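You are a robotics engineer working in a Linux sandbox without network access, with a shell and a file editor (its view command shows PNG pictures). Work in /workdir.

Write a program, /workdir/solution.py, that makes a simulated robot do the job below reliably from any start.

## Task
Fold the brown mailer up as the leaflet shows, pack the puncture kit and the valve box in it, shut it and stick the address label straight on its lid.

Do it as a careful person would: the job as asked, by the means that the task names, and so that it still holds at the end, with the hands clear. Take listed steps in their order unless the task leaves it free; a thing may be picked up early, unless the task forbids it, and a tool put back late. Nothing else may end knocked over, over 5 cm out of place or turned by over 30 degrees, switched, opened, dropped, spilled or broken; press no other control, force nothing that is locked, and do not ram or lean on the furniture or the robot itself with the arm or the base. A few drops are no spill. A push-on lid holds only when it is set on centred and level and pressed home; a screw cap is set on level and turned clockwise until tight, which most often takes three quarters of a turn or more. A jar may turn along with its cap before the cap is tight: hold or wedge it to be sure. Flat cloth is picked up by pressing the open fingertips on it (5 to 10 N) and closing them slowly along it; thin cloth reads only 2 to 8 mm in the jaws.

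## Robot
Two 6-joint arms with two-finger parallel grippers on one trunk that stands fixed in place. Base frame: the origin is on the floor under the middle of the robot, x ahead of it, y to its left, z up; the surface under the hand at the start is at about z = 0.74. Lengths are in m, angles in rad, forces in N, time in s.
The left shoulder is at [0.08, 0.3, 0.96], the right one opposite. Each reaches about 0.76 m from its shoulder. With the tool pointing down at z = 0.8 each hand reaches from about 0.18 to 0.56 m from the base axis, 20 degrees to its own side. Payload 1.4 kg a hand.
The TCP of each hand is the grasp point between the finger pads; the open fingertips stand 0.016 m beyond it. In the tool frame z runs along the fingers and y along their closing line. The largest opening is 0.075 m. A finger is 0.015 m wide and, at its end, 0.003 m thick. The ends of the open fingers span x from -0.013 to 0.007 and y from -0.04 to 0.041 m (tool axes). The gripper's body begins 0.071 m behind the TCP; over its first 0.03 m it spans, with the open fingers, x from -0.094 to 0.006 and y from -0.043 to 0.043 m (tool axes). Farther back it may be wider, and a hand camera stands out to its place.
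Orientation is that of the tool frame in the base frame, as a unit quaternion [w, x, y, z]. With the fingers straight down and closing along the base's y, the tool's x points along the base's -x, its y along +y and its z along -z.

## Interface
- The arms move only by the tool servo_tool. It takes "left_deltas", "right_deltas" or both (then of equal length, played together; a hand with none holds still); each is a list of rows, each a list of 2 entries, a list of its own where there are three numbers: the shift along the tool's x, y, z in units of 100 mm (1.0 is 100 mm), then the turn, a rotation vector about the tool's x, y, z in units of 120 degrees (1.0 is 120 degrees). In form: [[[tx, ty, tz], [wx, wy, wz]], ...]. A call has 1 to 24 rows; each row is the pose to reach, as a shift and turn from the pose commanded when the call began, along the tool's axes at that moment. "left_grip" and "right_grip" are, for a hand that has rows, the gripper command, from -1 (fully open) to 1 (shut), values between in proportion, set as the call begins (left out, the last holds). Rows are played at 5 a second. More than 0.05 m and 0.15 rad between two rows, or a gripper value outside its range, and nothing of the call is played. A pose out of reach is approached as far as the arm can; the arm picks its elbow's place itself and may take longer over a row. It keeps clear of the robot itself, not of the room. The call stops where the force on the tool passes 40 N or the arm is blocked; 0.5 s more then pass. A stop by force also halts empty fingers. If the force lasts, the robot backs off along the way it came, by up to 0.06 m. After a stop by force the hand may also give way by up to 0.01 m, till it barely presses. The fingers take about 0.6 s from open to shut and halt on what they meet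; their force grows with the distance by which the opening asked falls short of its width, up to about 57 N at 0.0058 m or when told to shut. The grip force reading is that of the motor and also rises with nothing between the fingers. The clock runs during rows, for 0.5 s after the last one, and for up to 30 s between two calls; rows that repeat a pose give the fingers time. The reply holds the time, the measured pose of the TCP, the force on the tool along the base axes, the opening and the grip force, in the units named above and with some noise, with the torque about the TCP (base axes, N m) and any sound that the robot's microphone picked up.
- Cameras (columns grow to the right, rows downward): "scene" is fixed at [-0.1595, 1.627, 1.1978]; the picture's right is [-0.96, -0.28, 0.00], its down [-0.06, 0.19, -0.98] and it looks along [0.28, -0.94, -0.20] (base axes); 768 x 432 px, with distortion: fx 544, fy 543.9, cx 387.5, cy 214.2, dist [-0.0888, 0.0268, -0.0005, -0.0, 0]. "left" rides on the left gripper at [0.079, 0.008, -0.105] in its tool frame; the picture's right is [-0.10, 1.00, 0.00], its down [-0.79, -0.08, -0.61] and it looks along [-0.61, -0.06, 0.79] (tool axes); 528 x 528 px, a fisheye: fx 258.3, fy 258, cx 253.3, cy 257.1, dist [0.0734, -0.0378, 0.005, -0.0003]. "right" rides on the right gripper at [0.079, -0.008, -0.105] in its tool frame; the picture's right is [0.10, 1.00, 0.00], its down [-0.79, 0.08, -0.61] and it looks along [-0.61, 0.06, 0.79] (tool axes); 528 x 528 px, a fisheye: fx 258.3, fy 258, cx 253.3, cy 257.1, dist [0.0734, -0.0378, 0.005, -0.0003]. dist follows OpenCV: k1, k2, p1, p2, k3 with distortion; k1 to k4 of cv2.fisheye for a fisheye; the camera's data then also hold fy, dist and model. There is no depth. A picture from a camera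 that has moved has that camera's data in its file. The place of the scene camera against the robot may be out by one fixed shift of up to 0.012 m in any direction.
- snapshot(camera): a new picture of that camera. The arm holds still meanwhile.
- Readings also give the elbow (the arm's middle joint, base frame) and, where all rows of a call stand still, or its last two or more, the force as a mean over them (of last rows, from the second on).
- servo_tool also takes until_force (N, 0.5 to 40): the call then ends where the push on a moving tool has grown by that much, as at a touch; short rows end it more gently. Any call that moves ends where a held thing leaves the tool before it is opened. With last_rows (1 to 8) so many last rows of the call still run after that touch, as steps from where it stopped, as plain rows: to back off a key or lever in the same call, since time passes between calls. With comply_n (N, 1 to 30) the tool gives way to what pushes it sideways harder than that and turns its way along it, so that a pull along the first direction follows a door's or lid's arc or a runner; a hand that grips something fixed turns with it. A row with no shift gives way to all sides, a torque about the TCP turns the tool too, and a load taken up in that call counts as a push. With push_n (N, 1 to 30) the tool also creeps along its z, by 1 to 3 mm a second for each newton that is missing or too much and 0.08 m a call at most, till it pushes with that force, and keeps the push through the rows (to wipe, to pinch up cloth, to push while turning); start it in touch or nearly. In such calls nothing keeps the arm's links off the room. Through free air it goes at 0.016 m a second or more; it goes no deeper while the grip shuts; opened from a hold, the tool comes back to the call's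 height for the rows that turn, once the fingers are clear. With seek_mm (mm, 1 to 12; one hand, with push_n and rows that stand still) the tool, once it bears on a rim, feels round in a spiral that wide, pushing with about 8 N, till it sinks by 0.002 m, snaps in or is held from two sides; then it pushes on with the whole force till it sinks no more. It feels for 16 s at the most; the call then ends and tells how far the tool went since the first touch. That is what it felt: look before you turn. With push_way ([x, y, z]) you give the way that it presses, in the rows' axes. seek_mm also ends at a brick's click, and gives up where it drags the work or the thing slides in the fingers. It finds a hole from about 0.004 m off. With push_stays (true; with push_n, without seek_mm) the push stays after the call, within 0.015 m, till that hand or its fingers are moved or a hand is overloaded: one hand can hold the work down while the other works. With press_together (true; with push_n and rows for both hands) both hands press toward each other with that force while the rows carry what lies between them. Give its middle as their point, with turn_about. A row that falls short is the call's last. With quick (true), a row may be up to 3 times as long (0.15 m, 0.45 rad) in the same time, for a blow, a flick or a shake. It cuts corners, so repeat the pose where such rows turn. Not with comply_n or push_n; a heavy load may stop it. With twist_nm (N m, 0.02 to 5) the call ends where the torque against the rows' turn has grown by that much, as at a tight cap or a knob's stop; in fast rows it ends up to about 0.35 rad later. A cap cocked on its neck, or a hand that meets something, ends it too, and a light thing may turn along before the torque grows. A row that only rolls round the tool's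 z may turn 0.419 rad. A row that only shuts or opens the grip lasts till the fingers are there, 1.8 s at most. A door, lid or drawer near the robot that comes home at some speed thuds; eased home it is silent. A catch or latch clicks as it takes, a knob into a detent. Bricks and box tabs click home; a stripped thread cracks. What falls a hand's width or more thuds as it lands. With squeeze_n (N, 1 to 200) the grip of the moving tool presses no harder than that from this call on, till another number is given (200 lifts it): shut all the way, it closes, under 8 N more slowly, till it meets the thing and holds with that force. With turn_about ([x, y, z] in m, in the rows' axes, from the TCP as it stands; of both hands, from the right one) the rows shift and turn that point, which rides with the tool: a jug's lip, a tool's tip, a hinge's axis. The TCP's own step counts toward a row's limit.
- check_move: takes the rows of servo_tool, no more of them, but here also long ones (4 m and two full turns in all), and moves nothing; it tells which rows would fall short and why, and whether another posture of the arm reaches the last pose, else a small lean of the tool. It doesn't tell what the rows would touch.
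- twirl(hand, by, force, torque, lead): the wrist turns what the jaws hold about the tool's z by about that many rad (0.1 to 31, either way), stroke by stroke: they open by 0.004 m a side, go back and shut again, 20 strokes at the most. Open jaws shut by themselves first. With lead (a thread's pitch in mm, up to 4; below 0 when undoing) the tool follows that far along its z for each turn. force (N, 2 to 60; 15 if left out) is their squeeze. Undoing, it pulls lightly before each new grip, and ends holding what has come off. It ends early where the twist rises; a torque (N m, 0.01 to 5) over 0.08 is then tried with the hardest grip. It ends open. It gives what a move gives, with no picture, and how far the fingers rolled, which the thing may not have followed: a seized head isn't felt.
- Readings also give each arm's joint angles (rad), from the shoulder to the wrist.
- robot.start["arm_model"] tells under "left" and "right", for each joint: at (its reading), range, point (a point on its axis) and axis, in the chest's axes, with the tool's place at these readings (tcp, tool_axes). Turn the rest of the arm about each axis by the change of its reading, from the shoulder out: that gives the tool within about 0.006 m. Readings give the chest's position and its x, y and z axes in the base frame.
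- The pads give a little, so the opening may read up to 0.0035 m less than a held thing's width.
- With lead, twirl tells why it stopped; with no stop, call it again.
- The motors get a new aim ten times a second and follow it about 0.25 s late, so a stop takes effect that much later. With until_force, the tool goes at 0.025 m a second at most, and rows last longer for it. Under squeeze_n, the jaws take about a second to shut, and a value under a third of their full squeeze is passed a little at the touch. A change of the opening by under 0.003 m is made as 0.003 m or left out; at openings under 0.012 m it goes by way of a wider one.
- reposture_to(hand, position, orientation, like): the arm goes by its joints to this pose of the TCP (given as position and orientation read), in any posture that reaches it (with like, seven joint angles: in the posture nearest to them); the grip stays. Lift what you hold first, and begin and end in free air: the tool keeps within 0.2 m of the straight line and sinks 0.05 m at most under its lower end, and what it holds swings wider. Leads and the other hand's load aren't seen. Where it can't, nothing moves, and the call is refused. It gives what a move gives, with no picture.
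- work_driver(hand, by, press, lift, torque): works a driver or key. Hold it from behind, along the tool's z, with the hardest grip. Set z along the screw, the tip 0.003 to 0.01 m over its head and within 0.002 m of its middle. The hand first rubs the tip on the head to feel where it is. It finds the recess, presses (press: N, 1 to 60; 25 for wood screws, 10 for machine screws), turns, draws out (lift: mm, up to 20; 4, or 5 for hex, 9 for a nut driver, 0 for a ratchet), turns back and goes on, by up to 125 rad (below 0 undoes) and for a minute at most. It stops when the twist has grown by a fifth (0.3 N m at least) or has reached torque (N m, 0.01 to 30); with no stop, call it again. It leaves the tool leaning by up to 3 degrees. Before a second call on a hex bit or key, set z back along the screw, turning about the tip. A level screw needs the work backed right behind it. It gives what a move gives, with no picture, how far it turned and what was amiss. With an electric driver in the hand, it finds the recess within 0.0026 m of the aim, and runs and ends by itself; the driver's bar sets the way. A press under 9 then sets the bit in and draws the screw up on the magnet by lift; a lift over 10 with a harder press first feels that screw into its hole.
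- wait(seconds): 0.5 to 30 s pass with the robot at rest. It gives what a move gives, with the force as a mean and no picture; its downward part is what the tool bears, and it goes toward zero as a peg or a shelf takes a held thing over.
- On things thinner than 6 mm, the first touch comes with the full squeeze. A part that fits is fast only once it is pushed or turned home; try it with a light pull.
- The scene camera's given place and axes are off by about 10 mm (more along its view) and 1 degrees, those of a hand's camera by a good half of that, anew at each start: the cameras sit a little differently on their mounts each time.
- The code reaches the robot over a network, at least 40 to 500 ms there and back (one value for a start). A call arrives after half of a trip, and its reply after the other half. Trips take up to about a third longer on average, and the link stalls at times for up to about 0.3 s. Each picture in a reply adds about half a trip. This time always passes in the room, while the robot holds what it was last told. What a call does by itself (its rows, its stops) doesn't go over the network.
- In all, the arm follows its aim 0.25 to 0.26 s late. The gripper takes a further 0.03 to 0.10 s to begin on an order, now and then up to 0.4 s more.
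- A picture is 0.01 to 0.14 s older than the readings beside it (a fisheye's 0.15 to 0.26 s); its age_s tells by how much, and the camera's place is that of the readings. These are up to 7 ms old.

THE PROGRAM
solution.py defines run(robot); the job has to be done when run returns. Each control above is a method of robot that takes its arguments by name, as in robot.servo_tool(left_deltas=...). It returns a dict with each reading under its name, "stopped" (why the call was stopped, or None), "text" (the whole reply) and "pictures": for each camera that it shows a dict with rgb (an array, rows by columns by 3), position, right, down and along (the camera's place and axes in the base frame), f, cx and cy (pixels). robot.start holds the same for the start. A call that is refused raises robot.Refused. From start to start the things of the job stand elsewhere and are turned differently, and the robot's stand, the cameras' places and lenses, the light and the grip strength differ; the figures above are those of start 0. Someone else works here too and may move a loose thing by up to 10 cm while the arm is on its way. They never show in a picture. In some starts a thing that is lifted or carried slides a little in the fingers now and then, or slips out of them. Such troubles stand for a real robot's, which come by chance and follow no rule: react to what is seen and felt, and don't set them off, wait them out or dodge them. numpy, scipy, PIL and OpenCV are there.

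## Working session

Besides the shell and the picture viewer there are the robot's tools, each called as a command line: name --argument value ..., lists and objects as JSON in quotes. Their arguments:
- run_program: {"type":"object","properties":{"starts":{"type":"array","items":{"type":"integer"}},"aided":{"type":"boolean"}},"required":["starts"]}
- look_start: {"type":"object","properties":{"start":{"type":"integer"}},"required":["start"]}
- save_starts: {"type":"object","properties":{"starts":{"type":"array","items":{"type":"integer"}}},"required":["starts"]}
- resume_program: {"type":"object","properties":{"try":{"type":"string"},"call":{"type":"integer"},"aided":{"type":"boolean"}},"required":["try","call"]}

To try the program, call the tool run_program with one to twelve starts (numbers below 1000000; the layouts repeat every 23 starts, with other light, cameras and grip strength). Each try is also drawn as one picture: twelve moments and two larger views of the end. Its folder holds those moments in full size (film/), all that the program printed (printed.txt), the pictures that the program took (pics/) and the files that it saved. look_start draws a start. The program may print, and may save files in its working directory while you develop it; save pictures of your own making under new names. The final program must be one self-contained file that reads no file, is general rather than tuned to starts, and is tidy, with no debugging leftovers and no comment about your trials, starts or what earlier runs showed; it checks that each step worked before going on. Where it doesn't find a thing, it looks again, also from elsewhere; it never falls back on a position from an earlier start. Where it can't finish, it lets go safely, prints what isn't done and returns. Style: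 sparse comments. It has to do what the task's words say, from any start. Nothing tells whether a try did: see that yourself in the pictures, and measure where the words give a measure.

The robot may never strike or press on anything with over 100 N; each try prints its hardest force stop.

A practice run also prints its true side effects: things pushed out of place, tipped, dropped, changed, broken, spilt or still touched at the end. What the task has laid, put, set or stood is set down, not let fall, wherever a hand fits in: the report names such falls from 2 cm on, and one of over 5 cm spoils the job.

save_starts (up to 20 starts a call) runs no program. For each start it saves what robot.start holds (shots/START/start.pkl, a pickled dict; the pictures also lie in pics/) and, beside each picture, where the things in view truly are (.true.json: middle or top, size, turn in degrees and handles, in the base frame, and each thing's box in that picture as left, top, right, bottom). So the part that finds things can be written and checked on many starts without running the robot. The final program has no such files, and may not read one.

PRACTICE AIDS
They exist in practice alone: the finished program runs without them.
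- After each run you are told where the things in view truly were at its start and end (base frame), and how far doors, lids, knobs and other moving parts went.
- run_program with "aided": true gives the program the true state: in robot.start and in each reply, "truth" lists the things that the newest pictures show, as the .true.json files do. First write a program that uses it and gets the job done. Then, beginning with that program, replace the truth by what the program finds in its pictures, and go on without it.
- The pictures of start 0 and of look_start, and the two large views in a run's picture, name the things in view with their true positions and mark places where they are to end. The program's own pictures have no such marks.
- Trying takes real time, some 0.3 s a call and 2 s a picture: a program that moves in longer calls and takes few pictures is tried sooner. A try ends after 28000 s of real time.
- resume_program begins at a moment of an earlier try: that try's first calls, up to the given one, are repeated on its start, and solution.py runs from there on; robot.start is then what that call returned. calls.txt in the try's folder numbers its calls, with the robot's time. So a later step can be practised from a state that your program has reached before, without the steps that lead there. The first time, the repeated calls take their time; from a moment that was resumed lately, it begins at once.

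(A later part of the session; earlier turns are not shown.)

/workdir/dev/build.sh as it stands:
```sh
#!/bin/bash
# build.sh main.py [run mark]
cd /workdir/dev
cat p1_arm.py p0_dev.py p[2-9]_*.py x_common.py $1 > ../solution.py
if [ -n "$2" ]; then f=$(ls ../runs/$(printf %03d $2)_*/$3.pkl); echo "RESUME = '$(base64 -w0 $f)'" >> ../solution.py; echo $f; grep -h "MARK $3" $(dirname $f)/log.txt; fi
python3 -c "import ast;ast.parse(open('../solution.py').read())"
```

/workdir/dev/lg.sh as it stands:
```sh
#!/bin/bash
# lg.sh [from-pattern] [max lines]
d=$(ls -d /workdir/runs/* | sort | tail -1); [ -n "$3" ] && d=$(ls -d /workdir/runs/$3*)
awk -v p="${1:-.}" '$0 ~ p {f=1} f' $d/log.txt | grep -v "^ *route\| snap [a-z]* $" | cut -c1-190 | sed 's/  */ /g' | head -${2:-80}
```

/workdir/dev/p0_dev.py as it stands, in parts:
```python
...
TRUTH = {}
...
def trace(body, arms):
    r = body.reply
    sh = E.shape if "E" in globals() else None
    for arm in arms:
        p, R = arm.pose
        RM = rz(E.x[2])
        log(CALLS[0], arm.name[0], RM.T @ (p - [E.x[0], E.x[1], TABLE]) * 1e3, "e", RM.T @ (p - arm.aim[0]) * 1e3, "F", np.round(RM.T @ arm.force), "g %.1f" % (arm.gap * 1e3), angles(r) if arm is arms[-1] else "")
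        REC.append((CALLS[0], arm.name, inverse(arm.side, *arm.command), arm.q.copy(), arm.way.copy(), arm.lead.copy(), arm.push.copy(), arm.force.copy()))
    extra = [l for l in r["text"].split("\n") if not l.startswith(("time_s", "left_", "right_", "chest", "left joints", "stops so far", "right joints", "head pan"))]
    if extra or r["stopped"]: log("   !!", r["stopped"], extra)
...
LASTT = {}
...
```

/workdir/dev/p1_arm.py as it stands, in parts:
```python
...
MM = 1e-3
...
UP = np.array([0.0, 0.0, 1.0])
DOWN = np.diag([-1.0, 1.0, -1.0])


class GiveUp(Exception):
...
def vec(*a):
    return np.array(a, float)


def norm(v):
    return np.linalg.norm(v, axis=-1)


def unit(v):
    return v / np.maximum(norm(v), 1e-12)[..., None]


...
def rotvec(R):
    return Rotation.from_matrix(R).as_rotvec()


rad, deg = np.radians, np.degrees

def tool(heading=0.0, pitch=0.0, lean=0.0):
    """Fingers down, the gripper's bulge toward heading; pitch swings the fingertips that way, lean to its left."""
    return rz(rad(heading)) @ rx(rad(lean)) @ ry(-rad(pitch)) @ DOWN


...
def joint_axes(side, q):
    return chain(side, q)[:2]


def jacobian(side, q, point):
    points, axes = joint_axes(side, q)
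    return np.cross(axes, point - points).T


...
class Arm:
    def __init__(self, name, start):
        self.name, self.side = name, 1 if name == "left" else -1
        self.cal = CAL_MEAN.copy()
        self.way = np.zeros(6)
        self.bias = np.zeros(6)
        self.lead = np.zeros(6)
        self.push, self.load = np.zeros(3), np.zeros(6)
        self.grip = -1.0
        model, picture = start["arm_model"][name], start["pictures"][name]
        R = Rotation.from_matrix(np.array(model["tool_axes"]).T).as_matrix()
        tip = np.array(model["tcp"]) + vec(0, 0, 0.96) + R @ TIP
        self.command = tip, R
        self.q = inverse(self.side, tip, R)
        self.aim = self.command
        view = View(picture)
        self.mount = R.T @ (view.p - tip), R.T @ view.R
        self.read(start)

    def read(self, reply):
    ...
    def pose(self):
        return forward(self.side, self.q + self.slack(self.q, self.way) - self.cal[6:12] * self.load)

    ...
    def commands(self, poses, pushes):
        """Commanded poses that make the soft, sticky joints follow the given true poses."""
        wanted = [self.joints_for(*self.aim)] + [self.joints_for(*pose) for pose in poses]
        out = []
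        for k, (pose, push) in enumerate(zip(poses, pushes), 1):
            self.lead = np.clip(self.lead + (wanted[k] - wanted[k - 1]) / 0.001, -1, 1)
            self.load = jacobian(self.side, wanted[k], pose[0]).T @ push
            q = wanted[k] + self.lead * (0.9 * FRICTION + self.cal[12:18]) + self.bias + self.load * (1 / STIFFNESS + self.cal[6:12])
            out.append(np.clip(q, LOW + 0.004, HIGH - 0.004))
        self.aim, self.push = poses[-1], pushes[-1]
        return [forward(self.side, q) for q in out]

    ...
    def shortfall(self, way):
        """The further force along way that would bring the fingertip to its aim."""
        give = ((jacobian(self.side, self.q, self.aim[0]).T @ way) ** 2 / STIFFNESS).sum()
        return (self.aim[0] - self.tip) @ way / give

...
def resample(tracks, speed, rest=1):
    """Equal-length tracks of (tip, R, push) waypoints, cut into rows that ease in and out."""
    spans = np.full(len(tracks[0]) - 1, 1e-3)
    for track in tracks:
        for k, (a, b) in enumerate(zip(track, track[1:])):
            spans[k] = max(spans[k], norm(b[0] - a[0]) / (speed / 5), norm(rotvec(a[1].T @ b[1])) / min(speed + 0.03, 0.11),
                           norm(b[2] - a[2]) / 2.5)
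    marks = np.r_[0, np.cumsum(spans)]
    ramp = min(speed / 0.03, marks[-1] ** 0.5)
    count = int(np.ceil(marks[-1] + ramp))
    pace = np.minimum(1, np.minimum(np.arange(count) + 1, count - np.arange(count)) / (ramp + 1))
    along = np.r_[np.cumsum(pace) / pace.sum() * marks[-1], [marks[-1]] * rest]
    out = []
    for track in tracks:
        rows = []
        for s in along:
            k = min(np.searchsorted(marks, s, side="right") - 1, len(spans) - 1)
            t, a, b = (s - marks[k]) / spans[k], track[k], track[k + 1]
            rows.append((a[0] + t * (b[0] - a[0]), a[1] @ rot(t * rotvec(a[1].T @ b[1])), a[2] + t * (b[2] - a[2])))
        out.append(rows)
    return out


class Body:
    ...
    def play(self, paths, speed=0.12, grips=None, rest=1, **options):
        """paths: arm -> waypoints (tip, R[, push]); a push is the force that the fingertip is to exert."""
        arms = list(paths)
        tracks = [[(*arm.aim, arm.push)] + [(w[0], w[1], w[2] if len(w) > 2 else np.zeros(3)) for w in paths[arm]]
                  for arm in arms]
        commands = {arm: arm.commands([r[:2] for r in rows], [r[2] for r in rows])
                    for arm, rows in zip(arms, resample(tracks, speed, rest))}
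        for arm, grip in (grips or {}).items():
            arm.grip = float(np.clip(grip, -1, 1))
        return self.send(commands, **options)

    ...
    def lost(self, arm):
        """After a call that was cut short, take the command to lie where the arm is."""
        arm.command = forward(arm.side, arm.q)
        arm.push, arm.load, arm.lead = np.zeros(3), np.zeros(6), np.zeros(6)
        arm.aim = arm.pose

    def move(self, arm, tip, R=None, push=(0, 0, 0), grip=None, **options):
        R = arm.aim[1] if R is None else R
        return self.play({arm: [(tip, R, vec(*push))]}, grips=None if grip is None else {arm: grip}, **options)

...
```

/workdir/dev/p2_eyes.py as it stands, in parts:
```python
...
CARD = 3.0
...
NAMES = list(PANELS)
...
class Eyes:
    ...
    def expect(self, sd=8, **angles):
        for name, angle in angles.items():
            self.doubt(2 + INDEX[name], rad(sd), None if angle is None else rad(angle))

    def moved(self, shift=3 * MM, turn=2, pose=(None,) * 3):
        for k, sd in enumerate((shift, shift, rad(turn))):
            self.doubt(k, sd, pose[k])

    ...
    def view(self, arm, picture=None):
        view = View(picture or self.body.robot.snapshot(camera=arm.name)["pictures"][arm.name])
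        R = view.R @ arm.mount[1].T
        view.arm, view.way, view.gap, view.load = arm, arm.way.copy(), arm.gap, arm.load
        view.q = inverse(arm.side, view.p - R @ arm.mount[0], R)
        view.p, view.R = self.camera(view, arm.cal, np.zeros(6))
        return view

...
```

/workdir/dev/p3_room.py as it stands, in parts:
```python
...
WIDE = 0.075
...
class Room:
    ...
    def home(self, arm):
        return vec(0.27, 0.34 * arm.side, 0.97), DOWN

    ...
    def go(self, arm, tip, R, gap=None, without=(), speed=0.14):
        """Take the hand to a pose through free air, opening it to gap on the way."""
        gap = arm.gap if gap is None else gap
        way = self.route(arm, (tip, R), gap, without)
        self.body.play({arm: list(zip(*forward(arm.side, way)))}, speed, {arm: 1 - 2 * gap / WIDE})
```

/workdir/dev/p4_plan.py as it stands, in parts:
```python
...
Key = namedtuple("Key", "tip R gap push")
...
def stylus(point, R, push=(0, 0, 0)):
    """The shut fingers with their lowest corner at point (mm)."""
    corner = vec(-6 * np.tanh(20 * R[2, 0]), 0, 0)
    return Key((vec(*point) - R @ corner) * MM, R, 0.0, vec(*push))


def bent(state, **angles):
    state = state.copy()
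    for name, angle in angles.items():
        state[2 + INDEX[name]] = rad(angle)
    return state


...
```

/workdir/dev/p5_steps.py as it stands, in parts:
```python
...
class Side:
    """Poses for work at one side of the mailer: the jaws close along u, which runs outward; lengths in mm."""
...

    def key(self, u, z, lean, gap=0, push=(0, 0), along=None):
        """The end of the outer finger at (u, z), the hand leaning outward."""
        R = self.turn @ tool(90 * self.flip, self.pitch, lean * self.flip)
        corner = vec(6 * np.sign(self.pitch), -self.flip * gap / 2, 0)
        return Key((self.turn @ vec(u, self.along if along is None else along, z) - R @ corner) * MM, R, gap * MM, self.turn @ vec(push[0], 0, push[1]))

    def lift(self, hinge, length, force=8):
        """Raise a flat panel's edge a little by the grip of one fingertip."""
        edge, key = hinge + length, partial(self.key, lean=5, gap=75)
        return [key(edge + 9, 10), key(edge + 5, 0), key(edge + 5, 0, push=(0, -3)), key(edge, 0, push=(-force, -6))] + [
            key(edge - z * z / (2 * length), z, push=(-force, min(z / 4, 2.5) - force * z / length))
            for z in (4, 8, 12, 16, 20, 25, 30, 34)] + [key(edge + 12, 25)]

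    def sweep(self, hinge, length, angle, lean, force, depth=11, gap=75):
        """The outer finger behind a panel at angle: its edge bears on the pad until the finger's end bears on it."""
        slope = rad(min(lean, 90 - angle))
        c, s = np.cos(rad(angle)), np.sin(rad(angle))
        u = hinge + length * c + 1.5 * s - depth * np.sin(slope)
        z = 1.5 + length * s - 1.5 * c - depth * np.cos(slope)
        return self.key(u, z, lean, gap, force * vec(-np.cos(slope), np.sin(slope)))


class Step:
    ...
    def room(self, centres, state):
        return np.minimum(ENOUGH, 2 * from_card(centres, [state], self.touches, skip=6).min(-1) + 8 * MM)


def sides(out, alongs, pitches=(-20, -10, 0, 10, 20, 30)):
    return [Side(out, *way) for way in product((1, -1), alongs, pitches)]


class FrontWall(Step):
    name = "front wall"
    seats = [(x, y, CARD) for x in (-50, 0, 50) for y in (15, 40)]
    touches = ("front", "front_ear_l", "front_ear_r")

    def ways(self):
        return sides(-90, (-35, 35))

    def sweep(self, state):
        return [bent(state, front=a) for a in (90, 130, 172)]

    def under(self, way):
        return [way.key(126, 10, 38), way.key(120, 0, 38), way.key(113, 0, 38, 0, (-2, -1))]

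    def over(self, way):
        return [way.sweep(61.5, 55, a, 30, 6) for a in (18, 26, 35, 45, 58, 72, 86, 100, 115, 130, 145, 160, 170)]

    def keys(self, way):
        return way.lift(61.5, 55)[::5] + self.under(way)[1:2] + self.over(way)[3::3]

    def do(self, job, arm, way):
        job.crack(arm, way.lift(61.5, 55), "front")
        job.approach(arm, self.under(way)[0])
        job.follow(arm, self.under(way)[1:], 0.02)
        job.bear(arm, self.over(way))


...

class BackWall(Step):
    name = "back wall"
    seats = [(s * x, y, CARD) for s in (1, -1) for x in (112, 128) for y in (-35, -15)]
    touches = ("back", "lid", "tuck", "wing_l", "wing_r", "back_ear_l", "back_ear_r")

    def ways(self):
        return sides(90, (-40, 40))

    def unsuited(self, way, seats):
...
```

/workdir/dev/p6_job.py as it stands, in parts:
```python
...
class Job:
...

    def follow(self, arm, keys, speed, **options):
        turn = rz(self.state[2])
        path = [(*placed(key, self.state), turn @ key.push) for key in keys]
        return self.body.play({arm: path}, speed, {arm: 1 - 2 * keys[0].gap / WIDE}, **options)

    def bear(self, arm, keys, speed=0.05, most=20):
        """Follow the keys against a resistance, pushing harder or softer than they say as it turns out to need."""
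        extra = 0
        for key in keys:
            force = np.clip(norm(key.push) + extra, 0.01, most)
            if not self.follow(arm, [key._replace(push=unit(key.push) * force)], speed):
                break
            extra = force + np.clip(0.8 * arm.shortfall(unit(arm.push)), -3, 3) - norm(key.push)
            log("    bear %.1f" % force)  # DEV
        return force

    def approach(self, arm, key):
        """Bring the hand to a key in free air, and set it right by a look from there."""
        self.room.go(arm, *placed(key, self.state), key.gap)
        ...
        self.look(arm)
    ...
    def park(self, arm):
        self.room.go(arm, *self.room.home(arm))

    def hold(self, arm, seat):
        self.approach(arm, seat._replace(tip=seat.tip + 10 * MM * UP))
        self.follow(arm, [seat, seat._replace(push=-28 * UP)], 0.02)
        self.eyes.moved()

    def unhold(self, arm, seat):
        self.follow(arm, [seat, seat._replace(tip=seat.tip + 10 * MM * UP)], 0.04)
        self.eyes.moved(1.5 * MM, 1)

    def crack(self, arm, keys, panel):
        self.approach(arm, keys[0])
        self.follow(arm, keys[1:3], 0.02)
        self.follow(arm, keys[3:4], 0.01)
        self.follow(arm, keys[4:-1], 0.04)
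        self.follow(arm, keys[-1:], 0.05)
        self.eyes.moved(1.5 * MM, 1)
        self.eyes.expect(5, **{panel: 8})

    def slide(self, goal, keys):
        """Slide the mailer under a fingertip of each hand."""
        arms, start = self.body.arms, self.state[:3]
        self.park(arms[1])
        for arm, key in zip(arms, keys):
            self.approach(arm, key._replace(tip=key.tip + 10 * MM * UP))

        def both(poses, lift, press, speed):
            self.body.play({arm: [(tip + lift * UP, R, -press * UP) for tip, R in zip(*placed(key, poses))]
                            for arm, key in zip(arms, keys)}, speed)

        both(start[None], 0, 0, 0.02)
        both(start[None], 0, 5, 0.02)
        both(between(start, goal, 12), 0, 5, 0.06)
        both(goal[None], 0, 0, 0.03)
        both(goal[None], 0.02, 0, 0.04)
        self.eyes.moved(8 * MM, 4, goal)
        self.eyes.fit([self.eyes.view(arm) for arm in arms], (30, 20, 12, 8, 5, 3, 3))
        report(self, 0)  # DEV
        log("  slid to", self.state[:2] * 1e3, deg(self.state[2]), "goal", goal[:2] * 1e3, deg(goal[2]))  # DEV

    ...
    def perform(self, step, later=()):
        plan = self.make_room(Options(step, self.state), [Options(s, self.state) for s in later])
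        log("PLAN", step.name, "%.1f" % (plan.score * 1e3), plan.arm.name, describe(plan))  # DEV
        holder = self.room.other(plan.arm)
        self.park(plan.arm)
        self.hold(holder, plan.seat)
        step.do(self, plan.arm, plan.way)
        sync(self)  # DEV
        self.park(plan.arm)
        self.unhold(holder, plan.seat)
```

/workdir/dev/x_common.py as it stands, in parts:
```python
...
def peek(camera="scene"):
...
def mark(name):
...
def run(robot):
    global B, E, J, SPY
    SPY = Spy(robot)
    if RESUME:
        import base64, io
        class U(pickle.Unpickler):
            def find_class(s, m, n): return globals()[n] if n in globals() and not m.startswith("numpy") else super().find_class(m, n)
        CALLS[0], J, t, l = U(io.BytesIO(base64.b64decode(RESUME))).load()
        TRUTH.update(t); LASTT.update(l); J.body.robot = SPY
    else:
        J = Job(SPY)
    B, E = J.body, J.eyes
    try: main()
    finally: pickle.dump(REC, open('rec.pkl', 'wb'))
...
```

```bash
cd /workdir/dev && ./lg.sh . 110
```

```text
24 l [-56.2 6.5 -2.1] e [-6.2 -8.5 -5.1] F [ 0. 2. 31.] g 0.0 
TRIAL 14 3
25 r [ 32.7 -90.5 12. ] e [-2.3 -2.4 0. ] F [ 1. -1. 1.] g 74.4 
26 r [ 35.2 -87.4 10.9] e [ 0.2 0.6 -1.1] F [-1. 0. 1.] g 74.4 
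 fit 116 off [-6.1 1.8] 1.3 {}
28 r [ 36.5 -84.8 11.9] e [ 1.5 3.3 -0. ] F [ 0. -0. -1.] g 74.4 
29 r [ 33.7 -90.2 10.3] e [-1.3 -2.2 -1.7] F [ 1. 2. -1.] g 74.4 
30 r [ 34.6 -88.8 12.3] e [-0.4 -0.8 0.3] F [-0. -0. -1.] g 74.4 
31 r [ 34.6 -85. 3.5] e [-0.4 -1. 1.6] F [-0. -3. 5.] g 74.7 
32 r [ 34.8 -81. 3.4] e [-0.2 -2. 1.5] F [-1. -7. 6.] g 74.7 
33 r [ 34.7 -85.5 2.6] e [-0.3 -6.5 0.6] F [ 1. -14. 5.] g 75.1 
34 r [ 40.4 -79.5 3.4] e [ 5.4 -0.5 1.5] F [ 1. -8. 2.] g 75.1 mailer=(395, -13, 741, -39, 0)
35 r [56.3 6.1 41.6] e [21.3 85.1 36.6] F [ 0. 0. -1.] g 74.4 mailer=(398, -10, 741, -37, 0) front=1
36 r [ 33.9 -63.2 32.3] e [-1.1 9.8 5.3] F [ 0. 1. -1.] g 74.4 
37 r [ 34.3 -91.7 25.2] e [-0.7 -0.6 -1.8] F [ 1. 3. -1.] g 74.4 
TRIAL 12 3
38 r [ 33.1 -90.8 11. ] e [-1.9 -2.8 -1. ] F [-0. -2. 0.] g 74.4 
39 r [ 36.7 -84.1 13. ] e [1.7 3.9 1.1] F [-1. -3. 1.] g 74.4 
40 r [ 35. -86.3 11.9] e [-0. 1.8 -0. ] F [0. 0. 1.] g 74.4 
 fit 16 off [-12.4 -3.2] -2.7 {}
42 r [ 35.1 -86.9 12.3] e [0.1 1.2 0.4] F [-1. -2. 0.] g 74.4 
43 r [ 36. -83.8 4.1] e [1. 0.3 2.1] F [-1. -2. 4.] g 74.7 
44 r [ 37.1 -76.7 4.2] e [2.1 2.4 2.3] F [-2. -8. 7.] g 74.7 
45 r [ 37.1 -76.5 4.6] e [2.1 2.6 2.7] F [ 0. -10. 6.] g 75.1 
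46 r [ 38. -76.7 4.3] e [3. 2.4 2.3] F [ 1. -9. 1.] g 75.1 
47 r [ 38.6 -75.8 6.2] e [3.6 3.2 1.3] F [ 0. -10. -2.] g 75.1 mailer=(398, -10, 741, -36, 0) front=3
48 r [ 39.7 -74.5 8.9] e [4.7 4.2 0.9] F [ 1. -9. -3.] g 75.1 mailer=(399, -10, 741, -36, 0) front=5
49 r [ 40.2 -73.4 12.3] e [5.2 4.9 1.3] F [ 2. -9. -3.] g 75.1 front=9
50 r [ 40.8 -72.8 13.4] e [ 5.8 5. -0.5] F [ 1. -8. -3.] g 75.1 mailer=(399, -9, 741, -36, 0) front=10
51 r [ 41.7 -71.1 17. ] e [ 6.7 5.6 -1. ] F [ 1. -9. -3.] g 75.1 mailer=(400, -9, 741, -35, 0) front=13
52 r [51.2 -4.8 46.8] e [16.2 70.6 24.9] F [ 1. 1. -1.] g 74.4 front=0
53 r [ 33.1 -61. 35.1] e [-1.9 12. 8.2] F [ 0. 1. -0.] g 74.4 
54 r [ 33.7 -91.4 27.8] e [-1.3 -0.4 0.8] F [ 1. 2. -1.] g 74.4 
TRIAL 10 3
55 r [ 32.6 -88.8 12.4] e [-2.4 -0.7 0.5] F [-0. -2. 1.] g 74.4 
56 r [ 36.3 -87.6 12.3] e [1.3 0.5 0.4] F [-1. -2. 1.] g 74.4 
 fit 19 off [-12.9 -2.5] -3.9 {}
58 r [ 37.6 -85.7 12.9] e [2.6 2.4 0.9] F [-2. -4. -0.] g 74.4 
59 r [ 34.7 -89. 10.8] e [-0.3 -0.9 -1.2] F [0. 1. 1.] g 74.4 
60 r [ 35.7 -84.2 4. ] e [ 0.7 -0.2 2.1] F [-1. -1. 6.] g 74.7 
61 r [ 36.1 -80.6 4.1] e [ 1.1 -1.5 2.2] F [ 1. -6. 6.] g 74.7 
62 r [ 35.9 -81.8 4. ] e [ 0.9 -2.8 2.1] F [ 0. -8. 9.] g 75.1 
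63 r [ 38.5 -75.3 4.7] e [3.5 3.8 2.8] F [ -1. -10. 2.] g 75.1 mailer=(401, -9, 741, -34, 0)
64 r [ 39. -74.8 5.9] e [4. 4.2 0.9] F [ 1. -8. -2.] g 75.1 front=1
65 r [ 39.7 -73.6 9.3] e [4.7 5.1 1.3] F [ 1. -7. -2.] g 75.1 mailer=(401, -8, 741, -34, 0) front=4
66 r [ 39.9 -73.2 11. ] e [4.9 5.1 0.1] F [ 1. -8. -4.] g 75.1 front=6
67 r [ 39.7 -72.9 12.6] e [ 4.7 4.8 -1.3] F [ 0. -8. -2.] g 75.1 front=8
68 r [ 51.2 -18.4 41.5] e [16.2 58.3 23.5] F [ 1. -0. 1.] g 74.4 front=0
69 r [ 36.1 -60.6 36.4] e [ 1.1 12.5 9.4] F [-0. 2. -0.] g 74.4 
70 r [ 32.9 -89.2 28.2] e [-2.1 1.9 1.2] F [ 1. 2. -1.] g 74.4 
```

```bash
cd /workdir/dev && python3 - <<'E'
s=open('p1_arm.py').read()
s=s.replace("self.push, self.load = np.zeros(3), np.zeros(6)","self.push, self.load = SLACK, np.zeros(6)")
s=s.replace("arm.push, arm.load, arm.lead = np.zeros(3), np.zeros(6), np.zeros(6)","arm.push, arm.load, arm.lead = SLACK, np.zeros(6), np.zeros(6)")
s=s.replace("DOWN = np.diag([-1.0, 1.0, -1.0])\n","DOWN = np.diag([-1.0, 1.0, -1.0])\nSLACK = np.zeros((2, 3))\n")
s=s.replace("""def tool(heading""",'''def wrench(force, at=(0, 0, 0)):
    """A force, and its torque about the point from which at is measured."""
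    return np.array([force, np.cross(at, force)], float)


def tool(heading''')
s=s.replace("self.load = jacobian(self.side, wanted[k], pose[0]).T @ push","self.load = jacobian(self.side, wanted[k], pose[0]).T @ push[0] + joint_axes(self.side, wanted[k])[1] @ push[1]")
s=s.replace("norm(b[2] - a[2]) / 2.5)","norm(b[2] - a[2]) @ vec(0.4, 5))")
s=s.replace("w[2] if len(w) > 2 else np.zeros(3))","w[2] if len(w) > 2 else SLACK)")
s=s.replace("[(tip, R, vec(*push))]","[(tip, R, wrench(push))]")
s=s.replace("a push is the force that the fingertip is to exert","a push is the wrench that the fingertip is to exert")
open('p1_arm.py','w').write(s)
s=open('p4_plan.py').read()
s=s.replace("R, 0.0, vec(*push))","R, 0.0, wrench(push))")
open('p4_plan.py','w').write(s)
s=open('p5_steps.py').read()
a=s.index("    def key(self, u"); b=s.index("    def lift(self")
s=s[:a]+'''    def key(self, u, z, lean, gap=0, push=(0, 0), along=None, finger=1):
        """The end of the outer finger (or, with -1, the inner) at (u, z), the hand leaning outward."""
        R = self.turn @ tool(90 * self.flip, self.pitch, lean * self.flip)
        corner = R @ vec(6 * np.sign(self.pitch), -finger * self.flip * gap / 2, 0) * MM
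        tip = self.turn @ vec(u, self.along if along is None else along, z) * MM - corner
        return Key(tip, R, gap * MM, wrench(self.turn @ vec(push[0], 0, push[1]), corner))

    def prise(self, hinge, length, angles, press=25):
        """The inner fingertip stands on the card while the outer one, squeezing a panel's edge, swings it up."""
        foot, keys = hinge + length - 70, []
        for a in rad(vec(*angles)):
            span = vec(hinge + length * np.cos(a) - foot, length * np.sin(a) - CARD)
            keys.append(self.key(foot, CARD, -deg(np.arctan2(span[1], span[0])), norm(span), (0, -press), finger=-1))
        return keys

'''+s[b:]
open('p5_steps.py','w').write(s)
s=open('p6_job.py').read()
s=s.replace("turn @ key.push) for key in keys]","key.push @ turn.T) for key in keys]")
s=s.replace("def follow(self, arm, keys, speed, **options):","def follow(self, arm, keys, speed, grip=None, **options):")
s=s.replace("{arm: 1 - 2 * keys[0].gap / WIDE}, **options)","{arm: 1 - 2 * keys[0].gap / WIDE if grip is None else grip}, **options)")
s=s.replace("force = np.clip(norm(key.push) + extra, 0.01, most)","force = np.clip(norm(key.push[0]) + extra, 0.01, most)")
s=s.replace("key._replace(push=unit(key.push) * force)","key._replace(push=key.push * force / norm(key.push[0]))")
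s=s.replace("arm.shortfall(unit(arm.push)), -3, 3) - norm(key.push)","arm.shortfall(unit(arm.push[0])), -3, 3) - norm(key.push[0])")
s=s.replace("seat._replace(push=-28 * UP)","seat._replace(push=wrench(-28 * UP))")
s=s.replace("R, -press * UP) for tip","R, wrench(-press * UP)) for tip")
open('p6_job.py','w').write(s)
s=open('p0_dev.py').read()
s=s.replace('''"g %.1f" % (arm.gap * 1e3),''','''"g %.1f/%.0f" % (arm.gap * 1e3, r[arm.name + "_grasp_force"]), ("w" + str(deg(RM.T @ rotvec(R @ arm.aim[1].T)))) if norm(rotvec(R @ arm.aim[1].T)) > 0.025 else "",''')
open('p0_dev.py','w').write(s)
s=open('x_common.py').read()
s=s.replace("        TRUTH.update(t); LASTT.update(l); J.body.robot = SPY\n","        TRUTH.update(t); LASTT.update(l); J.body.robot = SPY\n        for a in J.body.arms: a.push = a.push if a.push.ndim == 2 else wrench(a.push)\n")
open('x_common.py','w').write(s)
E
cat > e13.py <<'E'
def main():
    arm = B.right; way = Side(-90, 1, 35, 0)
    keys = way.prise(61.5, 55, (0, 4, 8, 12, 16, 22, 30, 40, 50))
    key = partial(way.key, 46.5, lean=2.4, gap=75, finger=-1)
    J.park(B.left)
    J.approach(arm, key(13))
    J.follow(arm, [key(3), key(3)._replace(push=wrench(-10 * UP))], 0.02)
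    k = key(3, push=(0, -25)); J.follow(arm, [k._replace(push=k.push * vec([1], [0.7]))], 0.02)
    k = keys[0]; J.follow(arm, [k._replace(push=k.push * vec([1], [0.7]))], 0.02, 1, squeeze_n=16, rest=6)
    for k in keys: J.follow(arm, [k], 0.02, 1)
    peek(); E.view(arm)
    J.follow(arm, [keys[-1]], 0.02, -1, squeeze_n=200)
    k = keys[-1]._replace(push=SLACK); J.follow(arm, [k, k._replace(tip=k.tip + 0.03 * UP)], 0.04, -1)
E
./build.sh e13.py 25 cal
```

```text
../runs/025_start13/cal.pkl
MARK cal 18
```

resume_program --try "runs/025_start13" --call 18 --aided true

```text
start 13: the program crashed; ended at 66 s after 15 calls; force stops 0; side effects: spares box is still touched; picture: runs/029_start13/film.png
truly, at the start (base frame, m): brown mailer middle [0.39, -0.017, 0.741], turned -42.0 degrees; puncture kit middle [0.247, 0.293, 0.748], turned 168.0 degrees; brown mailer inside top [0.393, -0.014, 0.743], turned -42.0 degrees; valve box middle [0.396, 0.38, 0.748], turned 95.0 degrees; address label middle [0.316, -0.325, 0.815], turned -114.0 degrees; brown mailer front wall middle [0.331, -0.083, 0.741], turned to 0.0 degrees (shut 90.0, open 0.0); brown mailer right front ear middle [0.412, -0.154, 0.741], turned to -0.0 degrees (shut 90.0, open 0.0); brown mailer left front ear middle [0.252, -0.012, 0.741], turned to -0.0 degrees (shut 90.0, open 0.0); brown mailer left back ear middle [0.368, 0.12, 0.741], turned to 0.0 degrees (shut 90.0, open 0.0); brown mailer left lid wing middle [0.44, 0.177, 0.741], turned to 0.0 degrees (shut 90.0, open 0.0); brown mailer left inner wall middle [0.261, 0.097, 0.741], turned to 0.0 degrees (shut 90.0, open 0.0); brown mailer right outer wall middle [0.473, -0.091, 0.741], turned to 0.0 degrees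 (shut 90.0, open 0.0); brown mailer left wall top middle [0.284, 0.077, 0.741], turned to 0.0 degrees (shut 90.0, open 0.0); brown mailer left outer wall middle [0.307, 0.057, 0.741], turned to 0.0 degrees (shut 90.0, open 0.0); brown mailer right wall top middle [0.496, -0.111, 0.741], turned to 0.0 degrees (shut 90.0, open 0.0); label feeder middle [0.34, -0.335, 0.777], turned -114.0 degrees
truly, at the end (base frame, m): brown mailer middle [0.389, -0.019, 0.741], turned -42.0 degrees; puncture kit middle [0.247, 0.293, 0.748], turned 168.0 degrees; brown mailer inside top [0.391, -0.016, 0.743], turned -42.0 degrees; valve box middle [0.396, 0.38, 0.748], turned 95.0 degrees; address label middle [0.316, -0.325, 0.815], turned -114.0 degrees; brown mailer front wall middle [0.33, -0.085, 0.747], turned to 10.9 degrees (shut 90.0, open 0.0); brown mailer right front ear middle [0.41, -0.156, 0.746], turned to 0.0 degrees (shut 90.0, open 0.0); brown mailer right outer wall middle [0.471, -0.093, 0.742], turned to 0.0 degrees (shut 90.0, open 0.0); brown mailer right wall top middle [0.494, -0.114, 0.742], turned to -0.0 degrees (shut 90.0, open 0.0); brown mailer left front ear middle [0.251, -0.013, 0.746], turned to 0.0 degrees (shut 90.0, open 0.0); brown mailer right inner wall middle [0.517, -0.134, 0.742], turned to -0.0 degrees (shut 90.0, open 0.0); brown mailer back wall middle [0.448, 0.047, 0.741], turned to -0.0 degrees (shut 90.0, open 0.0); brown mailer left outer wall middle [0.306, 0.055, 0.742], turned to 0.1 degrees (shut 90.0, open 0.0); brown mailer right back ear middle [0.527, -0.025, 0.742], turned to 0.0 degrees (shut 90.0, open 0.0); brown mailer left wall top middle [0.283, 0.075, 0.742], turned to 0.0 degrees (shut 90.0, open 0.0); brown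 mailer left back ear middle [0.367, 0.117, 0.741], turned to 0.0 degrees (shut 90.0, open 0.0)
truly, parts that move: brown mailer front wall turns from 90 (shut) to 0 (open) degrees: 0 at the start, 0 to 29.8 on the way, 10.9 at the end; brown mailer right front ear turns from 90 (shut) to 0 (open) degrees: -0 at the start, -0 to -0 on the way, 0 at the end; brown mailer left front ear turns from 90 (shut) to 0 (open) degrees: -0 at the start, -0 to -0 on the way, 0 at the end; brown mailer left back ear turns from 90 (shut) to 0 (open) degrees: 0 at the start, 0 to 0 on the way, 0 at the end; brown mailer left lid wing turns from 90 (shut) to 0 (open) degrees: 0 at the start, 0 to 0 on the way, 0 at the end; brown mailer left inner wall turns from 90 (shut) to 0 (open) degrees: 0 at the start, 0 to 0 on the way, 0 at the end; brown mailer right outer wall turns from 90 (shut) to 0 (open) degrees: 0 at the start, 0 to 0 on the way, 0 at the end; brown mailer left wall top turns from 90 (shut) to 0 (open) degrees: 0 at the start, 0 to 0 on the way, 0 at the end
Traceback (most recent call last):
  File "solution.py", line 1353, in run
    try: main()
         ~~~~^^
  File "solution.py", line 1376, in main
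    for k in keys: J.follow(arm, [k], 0.02, 1)
                   ~~~~~~~~^^^^^^^^^^^^^^^^^^^
  File "solution.py", line 1192, in follow
    return self.body.play({arm: path}, speed, {arm: 1 - 2 * keys[0].gap / WIDE if grip is None else grip}, **options)
           ~~~~~~~~~~~~~~^^^^^^^^^^^^^^^^^^^^^^^^^^^^^^^^^^^^^^^^^^^^^^^^^^^^^^^^^^^^^^^^^^^^^^^^^^^^^^^^^^^^^^^^^^^^
  File "solution.py", line 274, in play
    commands = {arm: arm.commands([r[:2] for r in rows], [r[2] for r in rows])
                     ~~~~~~~~~~~~^^^^^^^^^^^^^^^^^^^^^^^^^^^^^^^^^^^^^^^^^^^^^
  File "solution.py", line 208, in commands
    wanted = [self.joints_for(*self.aim)] + [self.joints_for(*pose) for pose in poses]
                                             ~~~~~~~~~~~~~~~^^^^^^^
  File "solution.py", line 203, in joints_for
    raise GiveUp(f"the {self.name} hand can't reach {np.round(tip, 3)}")
<run_path>.GiveUp: the right hand can't reach [ 0.4 -0.1  0.8]
```

```bash
cd /workdir/dev && ./lg.sh . 110
```

```text
19 l [-317.2 192.8 230. ] e [ 0. -2.9 -0. ] F [1. 2. 1.] g 0.0/45 
20 r [ 35.8 -86.3 11.7] e [ 0.8 -2.3 0.3] F [ 1. -0. 1.] g 74.4/0 
 fit 114 off [-6.4 2.4] 1.4 {}
22 r [ 37. -83.9 12. ] e [2. 0. 0.5] F [-0. -3. 0.] g 74.4/0 
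23 r [ 34.5 -84. 3.7] e [-0.5 -0.1 2.2] F [ 1. -0. 13.] g 74.4/0 
24 r [ 31.4 -84.6 1.6] e [-3.6 -0.6 0.2] F [ 3. 2. 28.] g 74.4/0 
25 r [ 31.7 -82.7 2.9] e [-3.3 -1.2 1.4] F [ 1. -2. 26.] g 67.3/17 mailer=(389, -18, 741, -42, 0)
26 r [ 30.9 -83.6 1.7] e [-4.1 -2.1 0.2] F [ 2. -2. 27.] g 67.3/17 w[-0.4 1.6 0.1] 
27 r [ 31.9 -82.2 5.1] e [-3.1 -0.7 1.7] F [ 0. -3. 26.] g 67.3/16 w[0.4 2.3 0. ] front=4
28 r [ 31.7 -81.4 7.3] e [-3.3 -0.2 2. ] F [ 1. -4. 26.] g 67.3/15 w[ 0.7 2.1 -0.1] front=7
29 r [ 32.2 -81.1 9.8] e [-2.8 -0.2 2.6] F [ 2. -2. 26.] g 67.0/13 w[ 0.6 2.3 -0.2] front=11
30 r [ 32.3 -81. 11.8] e [-2.7 -0.6 2.7] F [ 1. -2. 26.] g 66.6/11 w[ 0.1 1.9 -0.3] front=16
31 r [ 32.4 -80.4 15.1] e [-2.6 -0.9 3.3] F [ 2. -3. 26.] g 65.9/16 w[-0.2 1.4 -0.3] front=22
32 r [ 32.8 -79.6 19.3] e [-2.2 -1.8 4. ] F [ 0. -2. 25.] g 65.1/11 w[-0.6 1.5 -0.4] front=30
33 r [ 32.8 -70.5 17.5] e [-2.2 4.6 -1.7] F [ 1. 1. 23.] g 37.7/0 w[ 0.4 0. -1.5] mailer=(389, -19, 741, -42, 0) front=11
```

```bash
cd /workdir/dev && python3 - <<'E'
s=open('p5_steps.py').read()
a=s.index("    def lift(self"); b=s.index("    def sweep(self, hinge")
s=s[:a]+s[b:]
a=s.index("    def prise(self"); b=s.index("    def sweep(self, hinge")
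s=s[:a]+'''    def prise(self, hinge, length, angles, press=28):
        """The inner fingertip stands on the card while the outer one, squeezing a panel's edge, swings it up."""
        foot = hinge + length - 70
        key = partial(self.key, foot, lean=2.4, gap=75, finger=-1)
        keys = [key(13), key(CARD)._replace(push=wrench(-10 * UP)), key(CARD, push=(0, -press))]
        keys[2].push[1] *= 0.7
        for a in rad(vec(*angles)):
            span = vec(hinge + length * np.cos(a) - foot, length * np.sin(a) - CARD)
            keys.append(key(CARD, lean=-deg(np.arctan2(span[1], span[0])), gap=norm(span), push=(0, -press)))
        return keys

'''+s[b:]
a=s.index("class FrontWall"); b=s.index("class BackWall")
s=s[:a]+'''class Prise(Step):
    """Bend a flat panel's crease until its edge stays off the table."""

    def __init__(self, panel, out, hinge, length, alongs, angle=30):
        self.name, self.out, self.alongs = panel, out, alongs
        self.size = hinge, length, np.linspace(0, angle, 7)
        self.touches = NAMES

    def ways(self):
        return sides(self.out, self.alongs)

    def keys(self, way):
        return way.prise(*self.size)[1::4]

    def do(self, job, arm, way):
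        keys = way.prise(*self.size)
        job.approach(arm, keys[0])
        job.follow(arm, [keys[1]._replace(push=SLACK), *keys[1:3]], 0.02)
        job.follow(arm, keys[2:3], 0.02, 1, squeeze_n=22, rest=6)
        job.follow(arm, keys[3:], 0.02, 1)
        job.follow(arm, keys[-1:], 0.02, -1, squeeze_n=200)
        job.leave(arm)
        job.eyes.expect(5, **{self.name: 10})


class FrontWall(Step):
    name = "front wall"
    seats = [(x, y, CARD) for x in (-50, 0, 50) for y in (15, 40)]
    touches = ("front", "front_ear_l", "front_ear_r")

    def ways(self):
        return sides(-90, (-35, 35))

    def sweep(self, state):
        return [bent(state, front=a) for a in (90, 130, 172)]

    def under(self, way):
        return [way.key(126, 10, 30, 75), way.key(121, 1, 30, 75), way.key(113, 1, 30, 75, (-2, -1))]

    def over(self, way):
        return [way.sweep(61.5, 55, a, 30, 4) for a in (18, 26, 35, 45, 58, 72, 86, 100, 115, 130, 145, 160, 170)]

    def keys(self, way):
        return self.under(way)[1:2] + self.over(way)[3::3]

    def do(self, job, arm, way):
        job.approach(arm, self.under(way)[0])
        job.follow(arm, self.under(way)[1:], 0.02)
        job.bear(arm, self.over(way))
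        peek()
        job.follow(arm, [k._replace(push=SLACK) for k in self.over(way)[:3:-2]] + [way.key(110, 45, 30, 75)], 0.08)


'''+s[b:]
open('p5_steps.py','w').write(s)
s=open('p6_job.py').read()
a=s.index("    def crack(self"); b=s.index("    def slide(self")
s=s[:a]+'''    def leave(self, arm, by=20 * MM * UP):
        tip, R = arm.aim
        self.body.play({arm: [(tip, R), (tip + by, R)]}, 0.05)
        self.eyes.moved(2 * MM, 1)

'''+s[b:]
s=s.replace("""        self.park(plan.arm)
        self.hold(holder, plan.seat)
""","""        if plan.seat:
            self.park(plan.arm)
            self.hold(holder, plan.seat)
        else:
            self.park(holder)
""")
s=s.replace("""        self.park(plan.arm)
        self.unhold(holder, plan.seat)
""","""        if plan.seat:
            self.park(plan.arm)
            self.leave(holder)
""")
a=s.index("    def unhold(self"); b=s.index("    def leave(self")
s=s[:a]+s[b:]
s=s.replace("""        self.room.go(arm, *self.room.home(arm))
""","""        if norm(arm.aim[0] - self.room.home(arm)[0]) > 0.02:
            self.room.go(arm, *self.room.home(arm))
""")
open('p6_job.py','w').write(s)
E
cat > e13.py <<'E'
def main():
    J.perform(Prise("front", -90, 61.5, 55, (-60, -35, 35, 60))); mark("prised")
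    J.perform(FrontWall()); mark("front")
    J.perform(Prise("tuck", 90, 236.2, 47.6, (-35, 0, 35), 35)); mark("tuck")
E
./build.sh e13.py 25 cal
```

```text
../runs/025_start13/cal.pkl
MARK cal 18
```

resume_program --try "runs/025_start13" --call 18 --aided true

```text
start 13: the program ran to its end; ended at 155 s after 54 calls; force stops 2, the hardest at 40 N; side effects: none; picture: runs/030_start13/film.png
truly, at the start (base frame, m): brown mailer middle [0.39, -0.017, 0.741], turned -42.0 degrees; puncture kit middle [0.247, 0.293, 0.748], turned 168.0 degrees; brown mailer inside top [0.393, -0.014, 0.743], turned -42.0 degrees; valve box middle [0.396, 0.38, 0.748], turned 95.0 degrees; address label middle [0.316, -0.325, 0.815], turned -114.0 degrees; brown mailer front wall middle [0.331, -0.083, 0.741], turned to 0.0 degrees (shut 90.0, open 0.0); brown mailer right front ear middle [0.412, -0.154, 0.741], turned to -0.0 degrees (shut 90.0, open 0.0); brown mailer left front ear middle [0.252, -0.012, 0.741], turned to -0.0 degrees (shut 90.0, open 0.0); brown mailer left back ear middle [0.368, 0.12, 0.741], turned to 0.0 degrees (shut 90.0, open 0.0); brown mailer left lid wing middle [0.44, 0.177, 0.741], turned to 0.0 degrees (shut 90.0, open 0.0); brown mailer left inner wall middle [0.261, 0.097, 0.741], turned to 0.0 degrees (shut 90.0, open 0.0); brown mailer right outer wall middle [0.473, -0.091, 0.741], turned to 0.0 degrees (shut 90.0, open 0.0); brown mailer left wall top middle [0.284, 0.077, 0.741], turned to 0.0 degrees (shut 90.0, open 0.0); brown mailer left outer wall middle [0.307, 0.057, 0.741], turned to 0.0 degrees (shut 90.0, open 0.0); brown mailer right wall top middle [0.496, -0.111, 0.741], turned to 0.0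 degrees (shut 90.0, open 0.0); label feeder middle [0.34, -0.335, 0.777], turned -114.0 degrees
truly, at the end (base frame, m): brown mailer middle [0.388, -0.034, 0.742], turned -35.0 degrees; puncture kit middle [0.247, 0.293, 0.748], turned 168.0 degrees; brown mailer inside top [0.39, -0.031, 0.743], turned -35.0 degrees; valve box middle [0.396, 0.38, 0.748], turned 95.0 degrees; address label middle [0.316, -0.325, 0.815], turned -114.0 degrees; brown mailer tuck flap middle [0.538, 0.178, 0.744], turned to 7.1 degrees (shut 90.0, open 0.0); brown mailer lid middle [0.49, 0.11, 0.742], turned to -0.0 degrees (shut 90.0, open 0.0); brown mailer left lid wing middle [0.416, 0.165, 0.742], turned to 0.1 degrees (shut 90.0, open 0.0); brown mailer right lid wing middle [0.566, 0.058, 0.742], turned to 0.1 degrees (shut 90.0, open 0.0); brown mailer back wall middle [0.44, 0.039, 0.742], turned to -0.0 degrees (shut 90.0, open 0.0); brown mailer left back ear middle [0.351, 0.1, 0.742], turned to 0.0 degrees (shut 90.0, open 0.0); label feeder middle [0.34, -0.335, 0.777], turned -114.0 degrees; brown mailer right back ear middle [0.526, -0.024, 0.742], turned to 0.0 degrees (shut 90.0, open 0.0); brown mailer left outer wall middle [0.298, 0.03, 0.742], turned to 0.0 degrees (shut 90.0, open 0.0); brown mailer left wall top middle [0.272, 0.048, 0.742], turned to 0.0 degrees (shut 90.0, open 0.0); brown mailer right outer wall middle [0.479, -0.098, 0.742], turned to 0.0 degrees (shut 90.0, open 0.0)
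truly, parts that move: brown mailer front wall turns from 90 (shut) to 0 (open) degrees: 0 at the start, 0 to 156.1 on the way, 87.4 at the end; brown mailer right front ear turns from 90 (shut) to 0 (open) degrees: -0 at the start, -59.4 to -0 on the way, -35.1 at the end; brown mailer left front ear turns from 90 (shut) to 0 (open) degrees: -0 at the start, -59.4 to -0 on the way, -35.1 at the end; brown mailer left back ear turns from 90 (shut) to 0 (open) degrees: 0 at the start, 0 to 0 on the way, 0 at the end; brown mailer left lid wing turns from 90 (shut) to 0 (open) degrees: 0 at the start, 0 to 0.1 on the way, 0.1 at the end; brown mailer left inner wall turns from 90 (shut) to 0 (open) degrees: 0 at the start, 0 to 0 on the way, 0 at the end; brown mailer right outer wall turns from 90 (shut) to 0 (open) degrees: 0 at the start, 0 to 0 on the way, 0 at the end; brown mailer left wall top turns from 90 (shut) to 0 (open) degrees: 0 at the start, 0 to 0 on the way, 0 at the end
mark prised 30
mark front 62
mark tuck 72
```

```bash
cd /workdir/dev && ./lg.sh . 110
```

```text
PLAN front 24.8 right {'flip': -1, 'along': -35, 'pitch': 0}
19 l [-317.3 194.1 230.4] e [-0.1 -1.6 0.4] F [2. 1. 0.] g 0.0/45 
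20 r [ 99.3 -177.5 118.3] e [134.3 -93.6 106.9] F [ 1. -2. 1.] g 74.4/0 w[ -1. 1.4 -66.1] 
21 r [-33.6 -86.2 12. ] e [ 1.4 -2.2 0.5] F [ 1. -0. 1.] g 74.4/0 
22 r [-35.2 -82.9 11.5] e [-0.2 1. 0.1] F [ 0. -2. 0.] g 74.4/0 
 fit 85 off [-7.1 1.7] 1.3 {}
24 r [-34.9 -82.1 11. ] e [ 0.1 1.8 -0.5] F [-0. 1. 0.] g 74.4/0 
25 r [-34.3 -79.6 6.4] e [0.7 4.3 5. ] F [-1. 1. 23.] g 74.4/0 
 !! None ["right hand out of reach, approached as far as the arm can: row 13 (row 13: the arm would meet the robot's body; short by 0.005 m and 0.017 rad)"]
26 r [-31.6 -78. 8.5] e [3.4 6. 7.1] F [0. 1. 2.] g 65.9/0 w[ 1.3 -2. -0.2] mailer=(391, -17, 742, -41, 0)
 !! stopped in row 10 (right hand): the force on the tool passed its limit at 40 N (the readings are from after the stop); the commanded pose is now the measured one ['stopped in row 10 (r
27 r [-32.4 -96. 1.8] e [ 2.6 -18.1 -13.4] F [-4. -2. 30.] g 54.0/17 w[20.6 -1.5 -0. ] front=2
28 r [-33.7 -88.7 14.3] e [ 1.3 -10.9 -0.9] F [-1. 0. 29.] g 51.8/17 w[-2.9 -1.6 0.8] front=26
29 r [-31.4 -97.6 27.8] e [ 3.6 -19.8 12.6] F [ 1. -0. 3.] g 67.7/0 w[-5.3 -2.3 1.1] mailer=(390, -18, 742, -41, 0) front=5
 !! stopped in row 1 (right hand): the force on the tool passed its limit at 40 N (the readings are from after the stop); the commanded pose is now the measured one ['stopped in row 1 (rig
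30 r [-35.5 -93.3 30.7] e [ -1.4 2.7 -11.1] F [ 0. 1. -2.] g 74.7/0 front=6
MARK prised 30
PLAN front wall 26.3 right ({'flip': 1, 'along': 35, 'pitch': 0}, 'seat', array([-45.4, 43.3, 5. ]), 'z', [0.42, -0.04, -0.91], 'x', [-0.77, -0.55, -0.33])
31 r [ 104.8 -201. 152.8] e [-21.2 118.8 -77.2] F [1. 3. 1.] g 74.7/0 w[-4.8 12. 63.7] 
32 r [ 127.1 -317.9 215.3] e [ 1.1 1.9 -14.7] F [1. 2. 0.] g 74.7/0 
33 l [-45.7 45.8 14.4] e [-0.3 2.6 -0.6] F [-0. 0. 1.] g 0.0/44 
34 l [-45.4 43.9 14.8] e [ 0. 0.7 -0.2] F [ 2. 1. -1.] g 0.0/44 
 fit 166 off [-7. 1.9] 0.8 {}
36 l [-46.2 43.3 13.7] e [-0.8 0. -1.3] F [ 1. 1. -0.] g 0.0/44 
37 l [-47.2 36. -2.3] e [-1.8 -7.3 -7.3] F [ 1. 1. 27.] g 0.0/44 mailer=(390, -18, 741, -41, 0)
38 r [ 34. -91.9 20.9] e [-1. 1.6 -7.8] F [ 1. -5. 8.] g 74.7/0 
39 r [ 33.7 -91.2 21.6] e [-1.3 2.3 -7.1] F [ 1. -1. -1.] g 74.7/0 
40 r [ 36.3 -89.9 24.7] e [ 1.3 3.6 -4.1] F [ 0. -0. -1.] g 74.7/0 
 fit 168 off [-6.4 3.6] 0.6 {}
42 r [ 37.7 -89.2 25.2] e [ 2.7 4.4 -3.5] F [ 0. -2. 2.] g 74.7/0 
43 r [ 35.2 -92.2 23.8] e [ 0.2 1.4 -5. ] F [ 0. 1. -2.] g 74.7/0 
44 r [ 35.8 -90.5 26.8] e [ 0.8 3. -1.9] F [-1. -1. -2.] g 74.7/0 
45 r [ 36.5 -86.7 19. ] e [ 1.5 -6.1 -0.7] F [ 1. -10. 13.] g 74.7/1 w[-1.5 0.6 -0.6] 
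46 r [ 36.7 -81.8 21.3] e [ 1.7 -5.5 -5. ] F [-1. -6. -2.] g 75.1/2 w[-1.6 -0.1 -0.7] mailer=(391, -18, 741, -41, 0) front=11
 bear 4.0
47 r [ 36.9 -80.9 24.8] e [ 1.9 -7.3 -8.7] F [ 1. -5. -3.] g 75.1/2 w[-1.7 -0.3 -0.8] front=15
 bear 4.8
48 r [ 42.5 -74. 33.6] e [ 7.5 -4.5 -7.4] F [ 2. -6. -4.] g 75.1/1 w[-1.5 -1.4 -1.3] mailer=(395, -17, 742, -38, 0) front=25
 bear 5.9
49 r [ 44.5 -59.4 49.2] e [9.5 4.1 0.6] F [ 1. -5. -3.] g 75.1/1 w[ 0.4 -2.2 -1.8] mailer=(397, -16, 742, -37, 0) front=47
 bear 6.7
50 r [ 44.1 -48.5 58.8] e [9.1 5.5 2.2] F [-1. -5. -5.] g 75.1/2 w[ 1.4 -2.3 -1.5] front=63
 bear 6.3
51 r [ 43.4 -38.6 63.3] e [8.4 5.4 1.6] F [ 0. -6. -1.] g 75.1/2 w[ 1.5 -1.9 -1.4] front=76
 bear 5.7
52 r [ 42.6 -29.2 65.2] e [7.6 4.4 1.2] F [-0. -6. -2.] g 75.1/1 w[ 1. -1.8 -1.1] front=87
 bear 5.1
53 r [ 41.9 -19.8 65.1] e [6.9 3.1 1.2] F [-1. -7. 0.] g 75.1/1 w[ 0.6 -1.4 -0.8] mailer=(397, -16, 741, -37, 0) front=98
 bear 4.5
54 r [41.3 -9.4 63.8] e [6.3 2.4 3. ] F [-1. -5. 2.] g 74.7/0 w[ 1. -1.4 -0.6] front=110
 bear 3.9
55 r [39.9 2. 57.9] e [4.9 3.9 3. ] F [ 0. -5. 2.] g 74.7/0 w[ 1.1 -1.3 -0.7] front=127
 bear 3.6
56 r [40. 9.3 52.1] e [5. 3.1 5.4] F [-0. -5. 6.] g 74.7/0 w[ 1. -1. -0.6] front=138 front_ear_r=-6 front_ear_l=-6
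 bear 2.9
57 r [39.9 13.4 47.9] e [ 4.9 1.6 11.2] F [ 1. -8. 12.] g 74.7/0 front=144 front_ear_r=-21 front_ear_l=-21
 bear 5.0
58 r [39.9 18.6 41.3] e [ 4.9 4.5 11.9] F [-0. -6. 14.] g 74.4/0 front=155 front_ear_r=-57 front_ear_l=-57
 bear 8.0
59 snap scene front=156 front_ear_r=-59 front_ear_l=-59
60 r [ 35.6 -79.1 59.1] e [ 0.6 -1.5 -4.6] F [ 1. 2. -1.] g 74.7/0 front=87 front_ear_r=-35 front_ear_l=-35
61 r [ 122.7 -329. 225.5] e [-1.9 -7.5 -4.5] F [-1. 0. -1.] g 74.7/0 
62 l [-45. 38.8 21.5] e [ 0.1 -2.4 -3.3] F [ 1. 1. -1.] g 0.0/44 
MARK front 62
PLAN tuck 23.0 left {'flip': -1, 'along': 35, 'pitch': 10}
63 l [-27.4 250.8 11.8] e [ 1.7 -0.5 -0.6] F [-3. -2. 1.] g 74.7/0 
 fit 110 off [-9.8 4.1] 0.1 {}
65 l [-29.4 248.5 6.3] e [-0.3 -2.9 -6.2] F [ 4. 2. -1.] g 74.7/0 mailer=(397, -16, 742, -37, 0)
66 l [-30.9 249.1 8.9] e [-1.8 -2.2 -3.5] F [ 3. 1. -1.] g 74.7/0 
67 l [-26.8 251.7 14.4] e [2.3 0.3 2. ] F [ 3. 1. -1.] g 74.7/0 
68 l [-33.8 248.8 -7.9] e [ -4.7 -2.5 -10.4] F [ 1. -2. 24.] g 74.4/0 
69 l [-32.4 252.3 -7.5] e [ -3.3 1. -10. ] F [ 1. 1. 25.] g 58.8/17 mailer=(398, -14, 742, -37, 0)
70 l [-31.9 258.2 6.6] e [-2.9 14.1 -9.5] F [ 2. 3. 17.] g 44.4/17 w[ 3.2 -0.4 1.4] mailer=(398, -15, 742, -37, 0) tuck=28
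71 l [-32.3 265.5 12.7] e [-3.2 21.4 -3.5] F [ 1. 5. 18.] g 74.0/0 w[ 5.5 -0.6 2.4] tuck=7
72 l [-28.4 248.9 39.7] e [0.7 4.8 3.6] F [-3. 1. -0.] g 75.1/0 mailer=(388, -34, 742, -35, 0)
MARK tuck 72
```

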